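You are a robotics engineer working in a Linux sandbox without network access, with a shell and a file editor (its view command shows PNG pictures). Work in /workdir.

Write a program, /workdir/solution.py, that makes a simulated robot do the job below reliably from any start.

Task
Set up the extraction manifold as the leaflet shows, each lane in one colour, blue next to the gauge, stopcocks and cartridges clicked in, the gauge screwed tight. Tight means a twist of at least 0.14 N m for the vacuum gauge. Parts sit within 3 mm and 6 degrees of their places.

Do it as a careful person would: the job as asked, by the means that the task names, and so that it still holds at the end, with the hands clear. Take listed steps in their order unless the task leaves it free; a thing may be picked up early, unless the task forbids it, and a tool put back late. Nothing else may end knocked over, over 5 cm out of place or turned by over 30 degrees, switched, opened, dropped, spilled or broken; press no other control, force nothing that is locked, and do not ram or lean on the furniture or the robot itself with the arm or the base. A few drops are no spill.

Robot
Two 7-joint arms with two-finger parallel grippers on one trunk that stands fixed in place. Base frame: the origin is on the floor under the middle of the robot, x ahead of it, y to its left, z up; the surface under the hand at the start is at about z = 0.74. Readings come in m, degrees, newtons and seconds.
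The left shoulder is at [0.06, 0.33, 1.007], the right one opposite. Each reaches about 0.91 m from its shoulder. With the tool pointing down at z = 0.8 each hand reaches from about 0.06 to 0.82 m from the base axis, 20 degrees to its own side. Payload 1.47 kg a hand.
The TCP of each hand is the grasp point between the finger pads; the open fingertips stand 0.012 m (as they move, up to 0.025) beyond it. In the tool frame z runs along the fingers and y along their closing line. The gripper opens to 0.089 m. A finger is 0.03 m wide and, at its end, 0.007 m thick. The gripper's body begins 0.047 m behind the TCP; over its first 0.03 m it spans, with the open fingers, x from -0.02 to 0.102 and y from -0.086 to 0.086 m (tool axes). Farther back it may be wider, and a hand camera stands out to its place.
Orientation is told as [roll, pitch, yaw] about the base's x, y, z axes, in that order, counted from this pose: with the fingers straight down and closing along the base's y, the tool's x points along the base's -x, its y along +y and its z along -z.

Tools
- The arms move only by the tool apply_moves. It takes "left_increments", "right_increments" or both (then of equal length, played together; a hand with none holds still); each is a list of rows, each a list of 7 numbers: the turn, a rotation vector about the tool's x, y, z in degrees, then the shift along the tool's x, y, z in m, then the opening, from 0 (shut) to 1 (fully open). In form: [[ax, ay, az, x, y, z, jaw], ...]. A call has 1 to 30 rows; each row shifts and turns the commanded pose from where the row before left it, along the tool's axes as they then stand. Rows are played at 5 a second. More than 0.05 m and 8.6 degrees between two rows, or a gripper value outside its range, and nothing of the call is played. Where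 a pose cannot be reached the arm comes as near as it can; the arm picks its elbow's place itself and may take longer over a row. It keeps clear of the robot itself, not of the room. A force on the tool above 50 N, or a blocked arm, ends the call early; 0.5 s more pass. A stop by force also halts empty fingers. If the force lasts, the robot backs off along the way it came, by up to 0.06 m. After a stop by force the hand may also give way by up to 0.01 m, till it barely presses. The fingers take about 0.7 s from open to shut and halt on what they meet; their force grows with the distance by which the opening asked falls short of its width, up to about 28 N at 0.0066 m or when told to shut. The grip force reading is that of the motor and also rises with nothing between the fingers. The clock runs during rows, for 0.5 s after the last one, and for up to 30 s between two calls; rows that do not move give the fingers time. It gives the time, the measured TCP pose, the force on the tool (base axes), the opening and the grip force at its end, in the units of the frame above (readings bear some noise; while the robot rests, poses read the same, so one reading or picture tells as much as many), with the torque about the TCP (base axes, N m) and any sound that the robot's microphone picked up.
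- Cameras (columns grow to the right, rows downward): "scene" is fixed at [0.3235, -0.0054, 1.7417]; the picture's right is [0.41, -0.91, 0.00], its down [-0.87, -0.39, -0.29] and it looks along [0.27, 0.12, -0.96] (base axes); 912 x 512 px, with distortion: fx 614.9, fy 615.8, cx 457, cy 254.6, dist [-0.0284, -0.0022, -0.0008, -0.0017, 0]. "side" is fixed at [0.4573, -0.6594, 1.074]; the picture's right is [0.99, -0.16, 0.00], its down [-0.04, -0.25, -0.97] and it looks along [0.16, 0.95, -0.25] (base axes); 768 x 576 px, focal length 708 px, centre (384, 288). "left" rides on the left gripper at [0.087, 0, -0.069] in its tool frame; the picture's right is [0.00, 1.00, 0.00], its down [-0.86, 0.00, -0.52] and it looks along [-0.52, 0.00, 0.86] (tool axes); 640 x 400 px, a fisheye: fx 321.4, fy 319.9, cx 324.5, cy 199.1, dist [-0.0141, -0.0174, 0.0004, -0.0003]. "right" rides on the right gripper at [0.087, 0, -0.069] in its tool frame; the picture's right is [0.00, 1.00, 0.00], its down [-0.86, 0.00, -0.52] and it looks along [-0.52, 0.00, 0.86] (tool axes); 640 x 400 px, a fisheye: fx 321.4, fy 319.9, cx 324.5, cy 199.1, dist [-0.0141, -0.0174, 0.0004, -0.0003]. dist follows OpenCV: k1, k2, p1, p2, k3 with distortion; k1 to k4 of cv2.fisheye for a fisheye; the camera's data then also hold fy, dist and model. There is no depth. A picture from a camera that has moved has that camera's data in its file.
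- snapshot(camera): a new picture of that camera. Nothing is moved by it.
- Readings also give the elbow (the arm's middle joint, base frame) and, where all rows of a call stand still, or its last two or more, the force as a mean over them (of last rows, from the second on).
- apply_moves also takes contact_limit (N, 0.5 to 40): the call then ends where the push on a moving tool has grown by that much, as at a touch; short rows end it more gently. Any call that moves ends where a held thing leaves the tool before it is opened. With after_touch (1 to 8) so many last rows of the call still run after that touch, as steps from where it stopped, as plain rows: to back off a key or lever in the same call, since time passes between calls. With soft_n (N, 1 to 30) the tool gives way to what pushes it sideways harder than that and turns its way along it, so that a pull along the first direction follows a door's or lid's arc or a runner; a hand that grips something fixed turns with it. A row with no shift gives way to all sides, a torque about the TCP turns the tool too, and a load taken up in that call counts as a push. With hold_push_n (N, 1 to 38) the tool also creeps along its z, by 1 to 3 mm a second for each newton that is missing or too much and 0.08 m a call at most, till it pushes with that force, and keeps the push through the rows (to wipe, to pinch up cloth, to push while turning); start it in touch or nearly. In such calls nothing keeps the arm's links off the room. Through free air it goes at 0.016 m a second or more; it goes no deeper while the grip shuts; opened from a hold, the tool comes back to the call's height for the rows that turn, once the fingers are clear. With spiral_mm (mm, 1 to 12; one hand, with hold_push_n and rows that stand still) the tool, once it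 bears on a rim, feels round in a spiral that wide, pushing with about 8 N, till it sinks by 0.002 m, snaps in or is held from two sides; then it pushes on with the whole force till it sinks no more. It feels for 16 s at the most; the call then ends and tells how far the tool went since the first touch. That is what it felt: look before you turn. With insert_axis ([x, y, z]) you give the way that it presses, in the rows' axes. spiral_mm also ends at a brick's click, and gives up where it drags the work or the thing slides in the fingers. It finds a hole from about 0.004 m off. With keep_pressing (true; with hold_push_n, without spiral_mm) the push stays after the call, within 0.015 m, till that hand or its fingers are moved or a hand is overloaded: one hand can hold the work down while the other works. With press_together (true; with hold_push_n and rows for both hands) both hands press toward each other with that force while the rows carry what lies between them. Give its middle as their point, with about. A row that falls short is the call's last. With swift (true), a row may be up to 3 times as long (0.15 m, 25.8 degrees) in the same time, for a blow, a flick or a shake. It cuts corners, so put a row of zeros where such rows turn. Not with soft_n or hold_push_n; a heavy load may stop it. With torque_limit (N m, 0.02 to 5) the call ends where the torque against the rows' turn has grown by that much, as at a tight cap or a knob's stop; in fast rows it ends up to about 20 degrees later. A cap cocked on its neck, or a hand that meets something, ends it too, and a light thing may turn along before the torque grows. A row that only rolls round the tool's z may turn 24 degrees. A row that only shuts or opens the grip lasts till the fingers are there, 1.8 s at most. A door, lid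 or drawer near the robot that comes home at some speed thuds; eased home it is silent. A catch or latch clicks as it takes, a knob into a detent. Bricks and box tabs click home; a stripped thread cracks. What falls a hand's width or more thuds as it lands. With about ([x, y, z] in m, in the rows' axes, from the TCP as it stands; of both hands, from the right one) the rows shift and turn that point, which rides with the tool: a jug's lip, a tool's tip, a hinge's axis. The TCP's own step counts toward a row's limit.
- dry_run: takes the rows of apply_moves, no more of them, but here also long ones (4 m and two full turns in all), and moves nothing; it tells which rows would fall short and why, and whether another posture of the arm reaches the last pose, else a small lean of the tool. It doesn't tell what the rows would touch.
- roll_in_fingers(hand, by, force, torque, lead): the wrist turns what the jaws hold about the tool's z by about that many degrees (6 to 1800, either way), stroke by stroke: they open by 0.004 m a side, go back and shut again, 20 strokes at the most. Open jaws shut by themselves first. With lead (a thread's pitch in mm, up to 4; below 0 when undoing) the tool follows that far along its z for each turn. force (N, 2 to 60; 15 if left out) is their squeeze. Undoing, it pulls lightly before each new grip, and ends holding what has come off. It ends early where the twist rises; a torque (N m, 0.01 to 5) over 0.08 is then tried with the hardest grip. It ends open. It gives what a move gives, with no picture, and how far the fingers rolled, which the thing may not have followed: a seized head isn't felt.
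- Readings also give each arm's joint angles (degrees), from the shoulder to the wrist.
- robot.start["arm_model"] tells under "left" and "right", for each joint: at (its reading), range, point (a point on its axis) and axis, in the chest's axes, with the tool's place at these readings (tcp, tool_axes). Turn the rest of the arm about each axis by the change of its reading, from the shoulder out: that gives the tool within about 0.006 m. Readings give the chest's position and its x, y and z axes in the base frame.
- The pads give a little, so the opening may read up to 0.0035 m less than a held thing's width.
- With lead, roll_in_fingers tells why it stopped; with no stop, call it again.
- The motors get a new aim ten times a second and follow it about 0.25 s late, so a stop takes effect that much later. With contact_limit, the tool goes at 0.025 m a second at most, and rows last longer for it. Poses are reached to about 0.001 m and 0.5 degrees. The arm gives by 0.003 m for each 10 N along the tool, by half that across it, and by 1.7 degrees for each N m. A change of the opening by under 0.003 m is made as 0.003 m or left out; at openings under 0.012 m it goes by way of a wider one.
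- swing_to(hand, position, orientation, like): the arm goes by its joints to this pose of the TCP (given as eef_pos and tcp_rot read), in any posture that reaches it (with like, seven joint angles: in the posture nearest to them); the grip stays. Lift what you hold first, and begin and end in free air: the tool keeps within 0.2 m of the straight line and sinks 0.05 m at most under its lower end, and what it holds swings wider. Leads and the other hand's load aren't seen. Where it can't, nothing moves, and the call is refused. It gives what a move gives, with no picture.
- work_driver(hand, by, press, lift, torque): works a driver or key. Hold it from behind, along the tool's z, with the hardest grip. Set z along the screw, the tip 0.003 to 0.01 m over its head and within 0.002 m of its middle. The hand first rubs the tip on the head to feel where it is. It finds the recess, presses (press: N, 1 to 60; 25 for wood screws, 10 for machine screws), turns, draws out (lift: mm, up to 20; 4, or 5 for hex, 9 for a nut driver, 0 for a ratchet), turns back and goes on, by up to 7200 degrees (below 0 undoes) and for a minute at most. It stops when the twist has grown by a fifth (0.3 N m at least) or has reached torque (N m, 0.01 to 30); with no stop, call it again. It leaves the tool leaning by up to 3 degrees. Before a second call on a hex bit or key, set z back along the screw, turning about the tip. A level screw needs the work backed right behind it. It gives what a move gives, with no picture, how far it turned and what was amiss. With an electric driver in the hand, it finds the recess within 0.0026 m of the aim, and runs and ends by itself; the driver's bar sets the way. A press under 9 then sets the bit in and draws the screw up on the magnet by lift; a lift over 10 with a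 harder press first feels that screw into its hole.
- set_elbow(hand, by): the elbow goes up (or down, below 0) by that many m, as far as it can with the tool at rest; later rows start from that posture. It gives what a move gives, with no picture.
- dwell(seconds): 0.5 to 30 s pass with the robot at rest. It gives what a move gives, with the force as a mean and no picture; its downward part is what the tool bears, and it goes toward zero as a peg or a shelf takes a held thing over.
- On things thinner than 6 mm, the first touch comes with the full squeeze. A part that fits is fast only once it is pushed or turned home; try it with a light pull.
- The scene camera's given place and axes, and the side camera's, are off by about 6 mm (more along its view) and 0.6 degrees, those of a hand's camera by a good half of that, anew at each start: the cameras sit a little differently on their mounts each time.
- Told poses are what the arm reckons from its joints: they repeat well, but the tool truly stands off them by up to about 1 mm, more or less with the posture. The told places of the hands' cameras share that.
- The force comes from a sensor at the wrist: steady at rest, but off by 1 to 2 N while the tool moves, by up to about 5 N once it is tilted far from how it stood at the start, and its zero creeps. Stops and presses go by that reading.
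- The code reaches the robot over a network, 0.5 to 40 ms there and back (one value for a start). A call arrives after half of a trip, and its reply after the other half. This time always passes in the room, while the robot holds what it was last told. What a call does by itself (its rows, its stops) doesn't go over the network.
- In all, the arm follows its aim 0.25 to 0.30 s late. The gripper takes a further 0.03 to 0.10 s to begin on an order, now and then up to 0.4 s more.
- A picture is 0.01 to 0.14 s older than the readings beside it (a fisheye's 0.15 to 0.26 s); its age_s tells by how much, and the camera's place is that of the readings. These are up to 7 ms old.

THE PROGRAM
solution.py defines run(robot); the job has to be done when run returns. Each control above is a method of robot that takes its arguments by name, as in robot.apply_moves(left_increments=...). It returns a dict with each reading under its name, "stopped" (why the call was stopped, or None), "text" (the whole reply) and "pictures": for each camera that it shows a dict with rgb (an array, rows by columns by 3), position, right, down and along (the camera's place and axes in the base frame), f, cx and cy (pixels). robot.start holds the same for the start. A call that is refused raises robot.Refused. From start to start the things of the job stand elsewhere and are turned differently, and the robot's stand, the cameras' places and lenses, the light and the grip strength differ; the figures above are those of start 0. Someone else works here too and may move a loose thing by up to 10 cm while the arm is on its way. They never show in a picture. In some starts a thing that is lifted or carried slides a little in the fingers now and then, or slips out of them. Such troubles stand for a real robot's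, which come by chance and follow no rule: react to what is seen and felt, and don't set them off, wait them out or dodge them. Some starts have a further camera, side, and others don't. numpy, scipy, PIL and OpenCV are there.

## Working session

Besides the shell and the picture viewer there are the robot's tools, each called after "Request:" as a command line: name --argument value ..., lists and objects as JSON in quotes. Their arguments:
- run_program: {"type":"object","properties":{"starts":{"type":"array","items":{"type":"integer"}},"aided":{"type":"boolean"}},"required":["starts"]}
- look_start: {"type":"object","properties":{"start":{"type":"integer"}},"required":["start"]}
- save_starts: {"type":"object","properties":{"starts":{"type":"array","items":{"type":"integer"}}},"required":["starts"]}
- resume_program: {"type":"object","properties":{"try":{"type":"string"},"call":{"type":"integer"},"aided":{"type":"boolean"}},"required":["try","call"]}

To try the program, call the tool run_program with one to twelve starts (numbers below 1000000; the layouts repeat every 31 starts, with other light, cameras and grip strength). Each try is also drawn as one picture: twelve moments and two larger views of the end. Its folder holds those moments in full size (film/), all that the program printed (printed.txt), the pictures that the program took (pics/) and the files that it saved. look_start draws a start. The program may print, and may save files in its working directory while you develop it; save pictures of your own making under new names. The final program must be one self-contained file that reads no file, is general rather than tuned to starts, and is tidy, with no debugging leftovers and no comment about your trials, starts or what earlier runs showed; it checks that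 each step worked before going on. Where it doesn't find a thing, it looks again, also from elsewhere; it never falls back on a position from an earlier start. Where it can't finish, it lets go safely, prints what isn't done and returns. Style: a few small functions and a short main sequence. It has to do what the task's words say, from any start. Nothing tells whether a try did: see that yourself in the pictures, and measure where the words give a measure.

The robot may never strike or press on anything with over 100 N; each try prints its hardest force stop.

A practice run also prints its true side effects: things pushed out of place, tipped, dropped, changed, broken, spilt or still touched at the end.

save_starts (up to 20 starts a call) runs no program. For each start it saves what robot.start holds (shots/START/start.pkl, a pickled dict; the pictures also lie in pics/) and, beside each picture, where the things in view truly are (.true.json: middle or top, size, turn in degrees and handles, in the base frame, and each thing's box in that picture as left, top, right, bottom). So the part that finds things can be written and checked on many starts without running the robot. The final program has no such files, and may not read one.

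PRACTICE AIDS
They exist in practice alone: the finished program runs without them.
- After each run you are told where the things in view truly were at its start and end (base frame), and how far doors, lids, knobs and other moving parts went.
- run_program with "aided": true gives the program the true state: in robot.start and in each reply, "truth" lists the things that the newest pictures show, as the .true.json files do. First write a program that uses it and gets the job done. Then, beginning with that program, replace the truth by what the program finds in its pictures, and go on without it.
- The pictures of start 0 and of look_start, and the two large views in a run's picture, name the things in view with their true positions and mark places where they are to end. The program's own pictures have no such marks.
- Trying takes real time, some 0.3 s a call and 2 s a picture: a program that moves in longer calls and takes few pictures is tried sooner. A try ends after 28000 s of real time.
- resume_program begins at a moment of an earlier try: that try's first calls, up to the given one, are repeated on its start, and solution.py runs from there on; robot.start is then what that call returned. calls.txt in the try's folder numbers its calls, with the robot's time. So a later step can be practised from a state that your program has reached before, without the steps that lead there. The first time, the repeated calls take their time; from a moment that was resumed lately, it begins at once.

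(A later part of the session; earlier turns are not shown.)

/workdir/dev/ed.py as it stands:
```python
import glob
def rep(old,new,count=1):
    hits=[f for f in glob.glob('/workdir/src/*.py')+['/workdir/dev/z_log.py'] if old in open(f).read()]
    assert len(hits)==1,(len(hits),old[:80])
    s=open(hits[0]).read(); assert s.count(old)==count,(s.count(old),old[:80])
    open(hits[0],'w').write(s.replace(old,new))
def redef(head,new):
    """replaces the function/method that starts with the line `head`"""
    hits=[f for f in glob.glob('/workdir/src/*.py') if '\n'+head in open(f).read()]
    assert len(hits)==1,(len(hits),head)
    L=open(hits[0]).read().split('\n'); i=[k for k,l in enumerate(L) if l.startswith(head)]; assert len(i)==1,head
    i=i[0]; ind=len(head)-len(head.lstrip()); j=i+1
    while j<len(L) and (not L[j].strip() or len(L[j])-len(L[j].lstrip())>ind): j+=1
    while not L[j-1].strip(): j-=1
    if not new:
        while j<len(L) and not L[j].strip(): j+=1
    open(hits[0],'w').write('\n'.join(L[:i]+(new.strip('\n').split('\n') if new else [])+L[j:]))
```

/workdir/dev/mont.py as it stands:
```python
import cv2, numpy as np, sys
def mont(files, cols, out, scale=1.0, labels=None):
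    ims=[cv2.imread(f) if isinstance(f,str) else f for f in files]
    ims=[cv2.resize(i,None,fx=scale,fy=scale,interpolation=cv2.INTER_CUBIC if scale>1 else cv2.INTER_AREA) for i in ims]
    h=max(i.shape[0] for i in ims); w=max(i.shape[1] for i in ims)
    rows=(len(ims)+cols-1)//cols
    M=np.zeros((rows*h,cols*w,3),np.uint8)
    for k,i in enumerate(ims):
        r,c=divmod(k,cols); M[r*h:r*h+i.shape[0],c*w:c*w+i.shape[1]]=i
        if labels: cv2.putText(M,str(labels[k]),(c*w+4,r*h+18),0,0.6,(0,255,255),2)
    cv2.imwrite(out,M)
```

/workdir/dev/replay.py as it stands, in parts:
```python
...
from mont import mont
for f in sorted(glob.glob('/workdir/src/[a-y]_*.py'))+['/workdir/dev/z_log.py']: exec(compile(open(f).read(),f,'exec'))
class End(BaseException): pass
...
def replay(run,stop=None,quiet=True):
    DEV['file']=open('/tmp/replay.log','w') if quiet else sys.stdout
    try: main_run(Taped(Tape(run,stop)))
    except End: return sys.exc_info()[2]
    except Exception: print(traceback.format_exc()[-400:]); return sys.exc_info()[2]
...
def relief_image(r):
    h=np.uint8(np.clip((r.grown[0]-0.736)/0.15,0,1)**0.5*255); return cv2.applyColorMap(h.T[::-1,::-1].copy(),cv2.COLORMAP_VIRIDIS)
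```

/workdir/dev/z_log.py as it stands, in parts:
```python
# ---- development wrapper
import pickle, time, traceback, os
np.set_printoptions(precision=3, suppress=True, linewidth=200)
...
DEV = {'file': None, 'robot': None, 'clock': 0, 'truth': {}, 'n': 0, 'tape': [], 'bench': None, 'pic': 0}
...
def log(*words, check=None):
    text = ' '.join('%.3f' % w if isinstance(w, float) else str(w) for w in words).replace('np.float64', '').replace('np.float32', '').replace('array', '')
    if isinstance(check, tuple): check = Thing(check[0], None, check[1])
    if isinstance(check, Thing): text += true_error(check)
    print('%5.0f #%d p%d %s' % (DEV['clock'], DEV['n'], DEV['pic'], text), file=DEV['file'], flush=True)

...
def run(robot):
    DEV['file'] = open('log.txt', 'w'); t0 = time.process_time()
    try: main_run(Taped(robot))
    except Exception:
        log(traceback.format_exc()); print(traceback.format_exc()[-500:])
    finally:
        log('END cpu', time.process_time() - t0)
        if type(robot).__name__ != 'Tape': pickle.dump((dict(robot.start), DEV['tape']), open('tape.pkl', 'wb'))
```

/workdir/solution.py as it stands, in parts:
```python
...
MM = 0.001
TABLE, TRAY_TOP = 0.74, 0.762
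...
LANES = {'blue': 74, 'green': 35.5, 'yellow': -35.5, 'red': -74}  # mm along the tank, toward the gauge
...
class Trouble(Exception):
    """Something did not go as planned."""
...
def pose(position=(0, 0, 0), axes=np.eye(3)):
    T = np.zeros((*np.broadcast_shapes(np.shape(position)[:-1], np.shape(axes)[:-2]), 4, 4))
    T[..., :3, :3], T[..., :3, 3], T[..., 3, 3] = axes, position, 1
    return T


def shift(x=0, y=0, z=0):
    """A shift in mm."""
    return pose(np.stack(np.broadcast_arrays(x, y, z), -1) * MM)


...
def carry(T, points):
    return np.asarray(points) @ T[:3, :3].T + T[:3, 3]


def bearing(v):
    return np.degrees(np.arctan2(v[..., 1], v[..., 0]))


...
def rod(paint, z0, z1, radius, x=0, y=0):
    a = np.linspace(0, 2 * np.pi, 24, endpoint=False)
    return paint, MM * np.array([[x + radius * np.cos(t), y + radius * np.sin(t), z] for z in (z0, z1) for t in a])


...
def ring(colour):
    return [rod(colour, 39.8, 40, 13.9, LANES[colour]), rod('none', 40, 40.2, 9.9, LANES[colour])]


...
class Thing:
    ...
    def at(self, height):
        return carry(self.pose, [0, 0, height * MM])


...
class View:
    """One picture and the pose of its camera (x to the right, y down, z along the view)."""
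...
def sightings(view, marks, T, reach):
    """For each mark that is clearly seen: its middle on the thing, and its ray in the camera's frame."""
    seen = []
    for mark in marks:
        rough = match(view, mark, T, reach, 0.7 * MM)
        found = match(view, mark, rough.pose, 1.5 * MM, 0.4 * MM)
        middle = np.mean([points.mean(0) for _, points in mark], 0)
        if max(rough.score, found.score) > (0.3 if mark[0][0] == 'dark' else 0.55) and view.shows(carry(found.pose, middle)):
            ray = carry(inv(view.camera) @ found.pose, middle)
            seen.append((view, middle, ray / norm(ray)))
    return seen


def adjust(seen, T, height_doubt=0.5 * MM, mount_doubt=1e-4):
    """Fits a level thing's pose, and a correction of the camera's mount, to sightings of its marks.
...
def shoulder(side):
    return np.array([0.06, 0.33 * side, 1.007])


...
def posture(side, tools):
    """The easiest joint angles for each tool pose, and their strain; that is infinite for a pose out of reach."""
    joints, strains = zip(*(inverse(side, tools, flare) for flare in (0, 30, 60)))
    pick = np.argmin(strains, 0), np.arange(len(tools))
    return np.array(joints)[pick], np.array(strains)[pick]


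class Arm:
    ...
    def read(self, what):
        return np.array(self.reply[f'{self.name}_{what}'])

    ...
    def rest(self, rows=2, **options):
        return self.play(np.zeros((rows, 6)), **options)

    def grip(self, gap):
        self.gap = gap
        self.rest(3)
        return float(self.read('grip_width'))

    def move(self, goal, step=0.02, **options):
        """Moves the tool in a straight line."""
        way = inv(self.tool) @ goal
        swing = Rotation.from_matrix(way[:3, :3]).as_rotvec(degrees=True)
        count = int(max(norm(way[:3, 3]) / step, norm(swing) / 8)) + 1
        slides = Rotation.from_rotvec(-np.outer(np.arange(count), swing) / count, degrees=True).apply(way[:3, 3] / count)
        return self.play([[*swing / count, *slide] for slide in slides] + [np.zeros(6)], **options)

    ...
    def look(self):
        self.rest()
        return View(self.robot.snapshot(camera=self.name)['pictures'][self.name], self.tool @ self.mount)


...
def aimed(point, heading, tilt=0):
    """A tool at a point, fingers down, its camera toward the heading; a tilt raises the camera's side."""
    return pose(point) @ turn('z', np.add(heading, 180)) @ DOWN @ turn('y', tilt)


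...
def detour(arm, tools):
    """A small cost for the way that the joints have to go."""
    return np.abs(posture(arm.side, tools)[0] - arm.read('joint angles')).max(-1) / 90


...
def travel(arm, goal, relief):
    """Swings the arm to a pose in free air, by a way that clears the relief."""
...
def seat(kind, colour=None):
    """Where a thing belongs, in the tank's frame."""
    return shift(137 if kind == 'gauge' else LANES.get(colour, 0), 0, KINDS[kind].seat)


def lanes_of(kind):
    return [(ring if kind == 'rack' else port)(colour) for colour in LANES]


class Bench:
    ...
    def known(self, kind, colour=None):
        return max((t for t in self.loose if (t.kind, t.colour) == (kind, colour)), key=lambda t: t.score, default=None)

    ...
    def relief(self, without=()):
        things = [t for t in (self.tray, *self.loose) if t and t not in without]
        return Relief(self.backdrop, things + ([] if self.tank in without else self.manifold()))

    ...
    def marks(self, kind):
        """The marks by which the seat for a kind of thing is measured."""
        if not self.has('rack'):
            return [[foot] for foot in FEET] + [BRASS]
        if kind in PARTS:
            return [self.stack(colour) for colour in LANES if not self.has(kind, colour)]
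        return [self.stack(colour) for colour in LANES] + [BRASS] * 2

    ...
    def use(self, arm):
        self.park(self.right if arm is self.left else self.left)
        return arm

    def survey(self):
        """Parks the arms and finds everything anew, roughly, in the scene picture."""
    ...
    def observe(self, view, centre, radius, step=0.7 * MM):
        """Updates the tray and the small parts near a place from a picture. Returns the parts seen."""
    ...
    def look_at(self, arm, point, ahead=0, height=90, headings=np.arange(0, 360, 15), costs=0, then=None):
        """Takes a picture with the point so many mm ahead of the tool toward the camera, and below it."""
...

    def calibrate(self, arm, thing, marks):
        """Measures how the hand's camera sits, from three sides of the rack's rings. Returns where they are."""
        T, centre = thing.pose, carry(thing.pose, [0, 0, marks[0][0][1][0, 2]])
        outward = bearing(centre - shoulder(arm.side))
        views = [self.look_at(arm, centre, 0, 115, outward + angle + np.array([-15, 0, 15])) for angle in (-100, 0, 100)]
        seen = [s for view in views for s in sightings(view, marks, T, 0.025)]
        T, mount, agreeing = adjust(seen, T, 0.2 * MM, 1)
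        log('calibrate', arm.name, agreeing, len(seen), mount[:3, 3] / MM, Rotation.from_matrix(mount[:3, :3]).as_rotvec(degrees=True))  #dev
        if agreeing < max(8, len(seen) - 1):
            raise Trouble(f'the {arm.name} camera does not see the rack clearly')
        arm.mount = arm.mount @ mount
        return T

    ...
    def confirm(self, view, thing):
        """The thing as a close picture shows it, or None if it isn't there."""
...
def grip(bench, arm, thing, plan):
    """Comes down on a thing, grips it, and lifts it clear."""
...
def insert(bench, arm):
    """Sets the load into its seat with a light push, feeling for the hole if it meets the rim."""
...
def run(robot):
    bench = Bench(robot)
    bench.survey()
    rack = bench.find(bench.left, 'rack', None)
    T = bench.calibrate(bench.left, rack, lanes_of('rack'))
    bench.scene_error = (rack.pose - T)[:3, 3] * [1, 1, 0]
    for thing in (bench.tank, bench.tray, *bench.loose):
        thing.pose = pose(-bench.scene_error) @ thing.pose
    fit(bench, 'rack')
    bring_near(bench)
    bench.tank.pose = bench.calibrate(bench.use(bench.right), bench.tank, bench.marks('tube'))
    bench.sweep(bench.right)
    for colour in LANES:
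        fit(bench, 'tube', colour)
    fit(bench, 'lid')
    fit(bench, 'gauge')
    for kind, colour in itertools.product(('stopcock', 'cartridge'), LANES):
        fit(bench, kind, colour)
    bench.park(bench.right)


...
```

View /workdir/view/a.png

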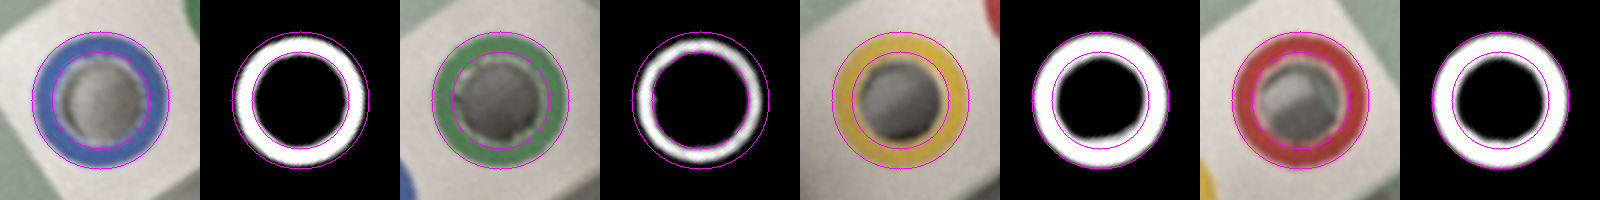

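```bash
cd /workdir; cat > dev/state012.py <<'E'
from replay import *
tb=replay('012_start0',189); b=BENCH[0]
pickle.dump(dict(tank=b.tank.pose,tray=b.tray.pose,loose=[vars(t) for t in b.loose],fitted=[vars(t) for t in b.fitted],err=b.scene_error,mounts=(b.left.mount,b.right.mount),gaps=(b.left.gap,b.right.gap),backdrop=b.backdrop),open('/workdir/runs/012_start0/state_189.pkl','wb'))
print([str(t) for t in b.fitted]); cv2.imwrite('view/a.png',cv2.resize(relief_image(b.relief()),None,fx=0.7,fy=0.7))
E
python3 dev/state012.py
python3 - <<'E'
import sys; sys.path.insert(0,'dev')
from ed import *
rep("rod(colour, 39.8, 40, 13.9, LANES[colour]), rod('none', 40, 40.2, 9.9, LANES[colour])","rod(colour, 39.8, 40, 13.4, LANES[colour]), rod('none', 40, 40.2, 9.6, LANES[colour])")
rep("(0.3 if mark[0][0] == 'dark' else 0.55)","(0.3 if mark[0][0] == 'dark' else 0.4)")
redef("    def calibrate(",'''
    def calibrate(self, arm, T):
        """Measures how the hand's camera sits, from three sides of the rack. Returns the rack's pose."""
        centre = carry(T, [0, 0, 0.04])
        outward = bearing(centre - shoulder(arm.side))
        views = [self.look_at(arm, centre, 0, 115, outward + angle + np.array([-15, 0, 15])) for angle in (-100, 0, 100)]
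        mount = np.eye(4)
        for reach in (0.025, 0.005):
            seen = [s for view in views for s in sightings(View(view.picture, view.camera @ mount), lanes_of('rack'), T, reach)]
            T, change, agreeing = adjust(seen, T, 0.2 * MM, 1)
            mount = mount @ change
            log('calibrate', arm.name, agreeing, len(seen), mount[:3, 3] / MM, Rotation.from_matrix(mount[:3, :3]).as_rotvec(degrees=True), check=('rack', T))  #dev
        if agreeing < max(8, len(seen) - 1):
            raise Trouble(f'the {arm.name} camera does not see the rack clearly')
        arm.mount = arm.mount @ mount
        return T
''')
rep("T = bench.calibrate(bench.left, rack, lanes_of('rack'))","T = bench.calibrate(bench.left, rack.pose)")
rep("bench.tank.pose = bench.calibrate(bench.use(bench.right), bench.tank, bench.marks('tube'))","bench.calibrate(bench.use(bench.right), bench.tank.pose @ seat('rack'))")
rep("""    if isinstance(check, tuple)""","""    text = re.sub(r'stopped in row \\d+ \\(\\w+ hand\\): the force on the tool changed[^\\[]*', 'TOUCH ', text)
    if isinstance(check, tuple)""")
rep("import pickle, time, traceback, os","import pickle, time, traceback, os, re")
rep("log(traceback.format_exc()); print(traceback.format_exc()[-500:])","log('CRASH', ' | '.join(f'{f.name}:{f.lineno}' for f in traceback.extract_tb(sys.exc_info()[2])), repr(sys.exc_info()[1])); print('CRASH', repr(sys.exc_info()[1])[:200])")
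rep("import pickle, time,","import sys, pickle, time,")
E
cat > dev/build.py <<'E'
"""build.py [final | exp FILE | resume RUN CALL]"""
import glob,sys,re,pickle,zlib,base64
src=''.join(open(f).read() for f in sorted(glob.glob('/workdir/src/[a-y]_*.py')))
if 'final' in sys.argv: src=''.join(l for l in src.splitlines(True) if not l.rstrip().endswith('#dev'))
else:
    if 'exp' in sys.argv: src+='\n\n'+open(sys.argv[sys.argv.index('exp')+1]).read()
    src+=open('/workdir/dev/z_log.py').read()
    if 'resume' in sys.argv:
        k=sys.argv.index('resume'); f=glob.glob(f'/workdir/runs/{sys.argv[k+1]}*/state_{sys.argv[k+2]}.pkl')[0]
        src+=f"\nDEV['state']={base64.b64encode(zlib.compress(open(f,'rb').read()))!r}\n"
open('/workdir/solution.py','w').write(src); compile(src,'solution.py','exec'); print(len(src.splitlines()),'lines')
E
cat > dev/e1.py <<'E'
def run(robot):
    bench = Bench(robot); bench.survey(); arm = bench.right
    rack = bench.known('rack'); T = bench.calibrate(arm, rack.pose)
    for thing in (bench.tank, bench.tray, *bench.loose): thing.pose = pose((T - rack.pose)[:3, 3]) @ thing.pose if thing is not rack else thing.pose
    part = max((t for t in bench.loose if t.kind == 'stopcock' and t.lying), key=lambda t: abs(carry(inv(bench.tray.pose), t.middle)[1]))
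    name = f'{part.colour} stopcock'
    def st(tag):
        t = DEV['truth'][name]; log('   ', tag, float(arm.read('grip_width')), np.round(carry(inv(arm.tool), t['centre']) / MM, 1), t['centre'], t['yaw'], t['tilt'])
    for waist in (33, 31, 35, 29, 17.5, 17.5, 17.5, 32):
        try:
            for _ in range(2):
                part = bench.known('stopcock', part.colour)
                axis = bearing(part.pose[:3, 2])
                tools = aimed(part.at(waist), axis + np.array([0, 180]))
                tool = tools[np.argmin(posture(arm.side, tools)[1] + detour(arm, tools))]; tool[2, 3] = TABLE + 0.0256
                arm.gap = 0.032
                if _ == 0:
                    travel(arm, shift(z=50) @ tool, bench.relief())
                    seen = bench.confirm(arm.look(), part); log('WAIST', waist, seen.twist, seen.score, check=seen)
            arm.move(shift(z=40) @ tool); arm.move(shift(z=-2) @ tool, step=0.005, contact_limit=2.5); st('down')
            arm.grip(0); st('shut'); arm.rest(10); st('rested'); here = arm.tool
            arm.move(shift(z=20) @ here); st('lifted'); arm.rest(15); st('rested')
            robot.snapshot(camera='right'); DEV['truth'] = DEV['truth']
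            arm.move(here, step=0.005, contact_limit=2.5); arm.grip(0.032); arm.move(shift(z=60) @ here); st('left')
            bench.observe(arm.look(), part.middle, 0.1)
        except Exception as e:
            log('EXC', repr(e)); arm.grip(0.04); arm.move(shift(z=60) @ arm.tool); bench.survey()
E
python3 dev/build.py exp dev/e1.py
```

```text
['the rack', 'the blue tube', 'the green tube', 'the yellow tube', 'the red tube', 'the lid', 'the gauge']
1387 lines
```

Request:
run_program --starts '[0,3]' --aided true

```text
start 0: the program ran to its end; ended at 187 s after 133 calls; force stops 0; side effects: none; picture: runs/013_start0/film.png
truly, at the start (base frame, m): manifold tank middle [0.683, 0.221, 0.795], turned -73.0 degrees; tube rack middle [0.44, 0.191, 0.778], turned 114.0 degrees; manifold lid middle [0.688, 0.467, 0.768], turned 28.0 degrees; red collection tube middle [0.685, -0.082, 0.78], turned 90.0 degrees; yellow collection tube middle [0.593, -0.083, 0.78], turned 90.0 degrees; green collection tube middle [0.731, -0.082, 0.78], turned 90.0 degrees; blue collection tube middle [0.639, -0.083, 0.78], turned 90.0 degrees; red stopcock middle [0.635, -0.003, 0.77], turned -90.0 degrees; red cartridge middle [0.639, -0.043, 0.781], turned 90.0 degrees; yellow stopcock middle [0.727, -0.002, 0.77], turned -90.0 degrees; yellow cartridge middle [0.581, -0.154, 0.748], turned 67.0 degrees; green stopcock middle [0.676, 0.032, 0.745], turned 114.0 degrees; green cartridge middle [0.593, -0.043, 0.781], turned 90.0 degrees; blue stopcock middle [0.553, 0.049, 0.745], turned 129.0 degrees; blue cartridge middle [0.64, -0.158, 0.748], turned -104.0 degrees; vacuum gauge middle [0.543, -0.044, 0.78], turned -90.0 degrees
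truly, at the end (base frame, m): manifold tank middle [0.683, 0.221, 0.795], turned -73.0 degrees; tube rack middle [0.44, 0.191, 0.778], turned 114.0 degrees; manifold lid middle [0.688, 0.467, 0.768], turned 28.0 degrees; red collection tube middle [0.685, -0.082, 0.78], turned 90.0 degrees; yellow collection tube middle [0.593, -0.083, 0.78], turned 90.0 degrees; green collection tube middle [0.731, -0.082, 0.78], turned 90.0 degrees; blue collection tube middle [0.639, -0.083, 0.78], turned 90.0 degrees; red stopcock middle [0.635, -0.003, 0.77], turned -90.0 degrees; red cartridge middle [0.639, -0.043, 0.781], turned 90.0 degrees; yellow stopcock middle [0.727, -0.002, 0.77], turned -90.0 degrees; yellow cartridge middle [0.581, -0.154, 0.748], turned 67.0 degrees; green stopcock middle [0.676, 0.032, 0.745], turned 114.0 degrees; green cartridge middle [0.593, -0.043, 0.781], turned 90.0 degrees; blue stopcock middle [0.547, 0.031, 0.745], turned 156.0 degrees; blue cartridge middle [0.64, -0.158, 0.748], turned -104.0 degrees; vacuum gauge middle [0.543, -0.044, 0.78], turned -90.0 degrees

start 3: the program ran to its end; ended at 197 s after 133 calls; force stops 0; side effects: none; picture: runs/013_start3/film.png
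truly, at the start (base frame, m): manifold tank middle [0.739, 0.178, 0.795], turned -108.0 degrees; tube rack middle [0.498, 0.168, 0.778], turned -41.0 degrees; manifold lid middle [0.841, 0.392, 0.768], turned 0.0 degrees; red collection tube middle [0.708, -0.167, 0.78], turned 93.0 degrees; yellow collection tube middle [0.616, -0.172, 0.78], turned 93.0 degrees; green collection tube middle [0.754, -0.165, 0.78], turned 93.0 degrees; blue collection tube middle [0.662, -0.17, 0.78], turned 93.0 degrees; red stopcock middle [0.655, -0.09, 0.77], turned -87.0 degrees; red cartridge middle [0.66, -0.13, 0.781], turned 93.0 degrees; yellow stopcock middle [0.767, -0.049, 0.745], turned 51.0 degrees; yellow cartridge middle [0.706, -0.128, 0.781], turned 93.0 degrees; green stopcock middle [0.706, -0.054, 0.745], turned 107.0 degrees; green cartridge middle [0.614, -0.132, 0.781], turned 93.0 degrees; blue stopcock middle [0.63, 0.004, 0.745], turned -50.0 degrees; blue cartridge middle [0.791, -0.099, 0.748], turned 77.0 degrees; vacuum gauge middle [0.565, -0.134, 0.78], turned -87.0 degrees
truly, at the end (base frame, m): manifold tank middle [0.739, 0.178, 0.795], turned -108.0 degrees; tube rack middle [0.498, 0.168, 0.778], turned -41.0 degrees; manifold lid middle [0.841, 0.392, 0.768], turned 0.0 degrees; red collection tube middle [0.708, -0.167, 0.78], turned 93.0 degrees; yellow collection tube middle [0.616, -0.172, 0.78], turned 93.0 degrees; green collection tube middle [0.754, -0.165, 0.78], turned 93.0 degrees; blue collection tube middle [0.662, -0.17, 0.78], turned 93.0 degrees; red stopcock middle [0.655, -0.09, 0.77], turned -87.0 degrees; red cartridge middle [0.66, -0.13, 0.781], turned 93.0 degrees; yellow stopcock middle [0.767, -0.049, 0.745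], turned 51.0 degrees; yellow cartridge middle [0.706, -0.128, 0.781], turned 93.0 degrees; green stopcock middle [0.706, -0.054, 0.745], turned 107.0 degrees; green cartridge middle [0.614, -0.132, 0.781], turned 93.0 degrees; blue stopcock middle [0.623, 0.02, 0.745], turned 42.0 degrees; blue cartridge middle [0.791, -0.099, 0.748], turned 77.0 degrees; vacuum gauge middle [0.565, -0.134, 0.78], turned -87.0 degrees
```

```bash
cd /workdir; for s in 0 3; do grep -v "survey" runs/013_start$s/log.txt | cut -c1-150 | awk '/WAIST|calib|EXC|text/{print; next} /down|rested|left/{$1="";$2="";$3=""; print}'; done
```

```text
   22 #13 p4 calibrate right 12 12 [-0.184 -0.298 -7.316] [-0.057 -0.02  -0.008] [err [ 1.   0.5 -0. ] yaw -0.1 tilt 0]
   22 #13 p4 calibrate right 12 12 [-0.209 -0.415 -7.218] [-0.082 -0.006 -0.   ] [err [ 0.9  0.4 -0. ] yaw -0.1 tilt 0]
   27 #16 p5 WAIST 33 80 0.8747156 [err [ 2.6 -3.5  1.5] yaw -9.0 tilt 90]
   down 0.032 [-24.8 -4.7 20.1] [0.553, 0.049, 0.745] 129.000 90
   rested 0.009 [-24.6 -3.3 19.3] [0.554, 0.048, 0.746] 116.000 96
   rested 0.009 [-24.6 -3.3 18.8] [0.554, 0.048, 0.766] 116.000 96
   left 0.032 [-25.2 -2.9 79.9] [0.554, 0.048, 0.745] 130.000 90
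   47 #31 p8 WAIST 31 86 0.8796624 [err [ 1.2 -3.   1.5] yaw -5.2 tilt 90]
   down 0.032 [-21.5 -3.3 20.2] [0.554, 0.048, 0.745] 130.000 90
   rested 0.010 [-26.5 -3.6 17.4] [0.55, 0.045, 0.748] -49.000 90
   rested 0.010 [-25.6 -2.9 17.2] [0.551, 0.045, 0.768] -49.000 90
   left 0.032 [-25.3 -7.8 80.4] [0.548, 0.049, 0.745] 129.000 90
   67 #46 p11 WAIST 35 80 0.878344 [err [ 1.4 -3.1  1.5] yaw -10.2 tilt 90]
   down 0.032 [-25.9 -3.8 20.4] [0.548, 0.049, 0.745] 129.000 90
   rested 0.010 [-26.8 -4.3 20.7] [0.547, 0.049, 0.745] 122.000 91
   rested 0.010 [-26.3 -4.2 20.2] [0.547, 0.049, 0.765] 122.000 91
   left 0.032 [-25.9 -2.9 81. ] [0.548, 0.049, 0.745] 126.000 90
   88 #61 p14 WAIST 29 78 0.87160563 [err [ 1.1 -3.   1.5] yaw -10.5 tilt 90]
   down 0.032 [-19.1 -3.5 20.4] [0.548, 0.049, 0.745] 126.000 90
   rested 0.021 [-20.1 -0.4 19.8] [0.549, 0.046, 0.746] 127.000 89
   rested 0.021 [-19.4 -0.7 20. ] [0.549, 0.047, 0.765] 127.000 90
   left 0.032 [-19.5 -2.1 81. ] [0.549, 0.047, 0.745] 125.000 90
  108 #76 p17 WAIST 17.500 88 0.8522697 [err [ 2.1 -3.6  1.5] yaw -0.8 tilt 90]
   down 0.032 [-8.6 -4.6 20.3] [0.549, 0.047, 0.745] 125.000 90
   rested 0.021 [-8. -0.3 20.6] [0.552, 0.044, 0.745] 126.000 90
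   rested 0.021 [-8.1 0. 20.1] [0.552, 0.043, 0.765] 126.000 90
   left 0.032 [-8.2 -1. 80.5] [0.551, 0.044, 0.745] 126.000 90
  128 #91 p20 WAIST 17.500 88 0.84168905 [err [ 2.1 -2.8  1.5] yaw -1.8 tilt 90]
   down 0.032 [-8.7 -3.5 20.4] [0.551, 0.044, 0.745] 126.000 90
   rested 0.021 [-9. 0.3 19.8] [0.553, 0.041, 0.746] 122.000 91
   rested 0.021 [-9.5 0. 20.3] [0.553, 0.041, 0.765] 122.000 91
   left 0.032 [-8.2 -0.8 80.7] [0.553, 0.042, 0.745] 126.000 90
  149 #106 p23 WAIST 17.500 90 0.8695869 [err [ 1.7 -3.3  1.5] yaw 0.2 tilt 90]
   down 0.032 [-9. -3.4 20.3] [0.553, 0.042, 0.745] 126.000 90
   rested 0.021 [-9.2 0.3 19.7] [0.555, 0.039, 0.746] 128.000 90
   rested 0.021 [-9.3 -0.1 19.5] [0.555, 0.039, 0.766] 128.000 90
   left 0.032 [-9.7 -0.9 81.1] [0.554, 0.04, 0.745] 126.000 90
  169 #121 p26 WAIST 32 78 0.8840026 [err [ 1.7 -3.2  1.5] yaw -10.5 tilt 90]
   down 0.032 [-22.7 -3.6 20.3] [0.554, 0.04, 0.745] 126.000 90
   rested 0.000 [-33.8 -0.7 20.3] [0.547, 0.031, 0.745] 156.000 90
   rested 0.000 [-33.2 -0.5 40.2] [0.547, 0.031, 0.745] 156.000 90
   left 0.032 [-33.7 -0.6 80.1] [0.547, 0.031, 0.745] 156.000 90
   22 #13 p4 calibrate right 12 12 [-0.426  0.068 -8.799] [-0.216  0.025  0.031] [err [ 0.1 -0.1 -0. ] yaw -0.4 tilt 0]
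   22 #13 p4 calibrate right 12 12 [-0.498 -0.209 -8.681] [-0.286  0.048  0.05 ] [err [ 0.1 -0.1 -0. ] yaw -0.4 tilt 0]
   27 #16 p5 WAIST 33 82 0.87390023 [err [-1.4  2.1  1.5] yaw -9.2 tilt 90]
   down 0.032 [24. 2.7 20.1] [0.63, 0.004, 0.745] -50.000 90
   rested 0.009 [24.1 3.3 19.7] [0.631, 0.004, 0.746] -56.000 91
   rested 0.009 [23.6 3.7 19.6] [0.63, 0.003, 0.765] -55.000 91
   left 0.032 [24.6 3.6 80.8] [0.631, 0.004, 0.745] -51.000 90
   48 #31 p8 WAIST 31 80 0.8315948 [err [-1.8  2.3  1.5] yaw -10.2 tilt 90]
   down 0.032 [22.2 2.6 20.1] [0.631, 0.004, 0.745] -51.000 90
   rested 0.010 [23. 3.3 19.3] [0.632, 0.004, 0.746] -51.000 90
   rested 0.010 [23.2 3.1 20.2] [0.632, 0.004, 0.765] -51.000 90
   left 0.032 [23. 3.8 80.3] [0.632, 0.004, 0.745] -52.000 90
   70 #46 p11 WAIST 35 82 0.8564987 [err [-2.   2.5  1.5] yaw -7.2 tilt 90]
   down 0.032 [25.9 3.1 19.9] [0.632, 0.004, 0.745] -52.000 90
   rested 0.009 [25.9 3.1 20.3] [0.632, 0.004, 0.745] -53.000 91
   rested 0.009 [26.1 3.2 19.5] [0.632, 0.004, 0.765] -53.000 90
   left 0.032 [24.9 2.3 80.1] [0.631, 0.004, 0.745] -51.000 90
   91 #61 p14 WAIST 29 86 0.8000918 [err [-1.2  1.9  1.5] yaw -4.2 tilt 90]
   down 0.032 [20.3 1.9 20.2] [0.631, 0.004, 0.745] -51.000 90
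   rested 0.000 [35. -8.1 20.1] [0.636, 0.021, 0.745] 40.000 90
   rested 0.000 [35.2 -8.1 40.2] [0.636, 0.021, 0.745] 40.000 90
   left 0.032 [34.9 -7.9 80. ] [0.636, 0.021, 0.745] 40.000 90
  114 #76 p17 WAIST 17.500 90 0.80187345 [err [-3.4 -1.8  1.5] yaw 0.0 tilt 90]
   down 0.032 [-8.1 -3.9 19.9] [0.636, 0.021, 0.745] 40.000 90
   rested 0.020 [-7.7 0.4 19.3] [0.633, 0.018, 0.746] 40.000 90
   rested 0.020 [-7.9 0.5 19.9] [0.633, 0.018, 0.765] 41.000 90
   left 0.032 [-8.7 -0.1 80.4] [0.633, 0.019, 0.745] 40.000 90
  136 #91 p20 WAIST 17.500 80 0.81650335 [err [-3.4 -1.7  1.5] yaw -10.0 tilt 90]
   down 0.032 [-8.2 -3.6 20. ] [0.633, 0.019, 0.745] 40.000 90
   rested 0.021 [-8.6 0.1 18.4] [0.63, 0.017, 0.747] 38.000 90
   rested 0.021 [-8.8 -0.1 19.3] [0.63, 0.017, 0.766] 38.000 90
   left 0.032 [-8.2 -2.2 80.5] [0.632, 0.018, 0.745] 39.000 90
  157 #106 p23 WAIST 17.500 90 0.7843559 [err [-3.5 -2.   1.5] yaw -0.2 tilt 90]
   down 0.032 [-8.2 -4.7 19.9] [0.632, 0.018, 0.745] 39.000 90
   rested 0.020 [-11.9 -0.1 18.4] [0.626, 0.018, 0.747] 36.000 92
   rested 0.020 [-12.3 -0. 18.8] [0.626, 0.018, 0.766] 36.000 92
   left 0.032 [-13. 0.2 79.7] [0.625, 0.019, 0.746] 39.000 90
  178 #121 p26 WAIST 32 90 0.77840036 [err [-3.  -1.9  0.5] yaw 2.2 tilt 90]
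   down 0.032 [-23.2 -4. 18.8] [0.625, 0.019, 0.746] 39.000 90
   rested 0.010 [-25.2 -3.2 20.1] [0.623, 0.02, 0.745] 43.000 90
   rested 0.009 [-25.2 -2.9 19.8] [0.623, 0.02, 0.765] 49.000 87
   left 0.032 [-25.1 -2.9 80.6] [0.623, 0.02, 0.745] 42.000 90
```

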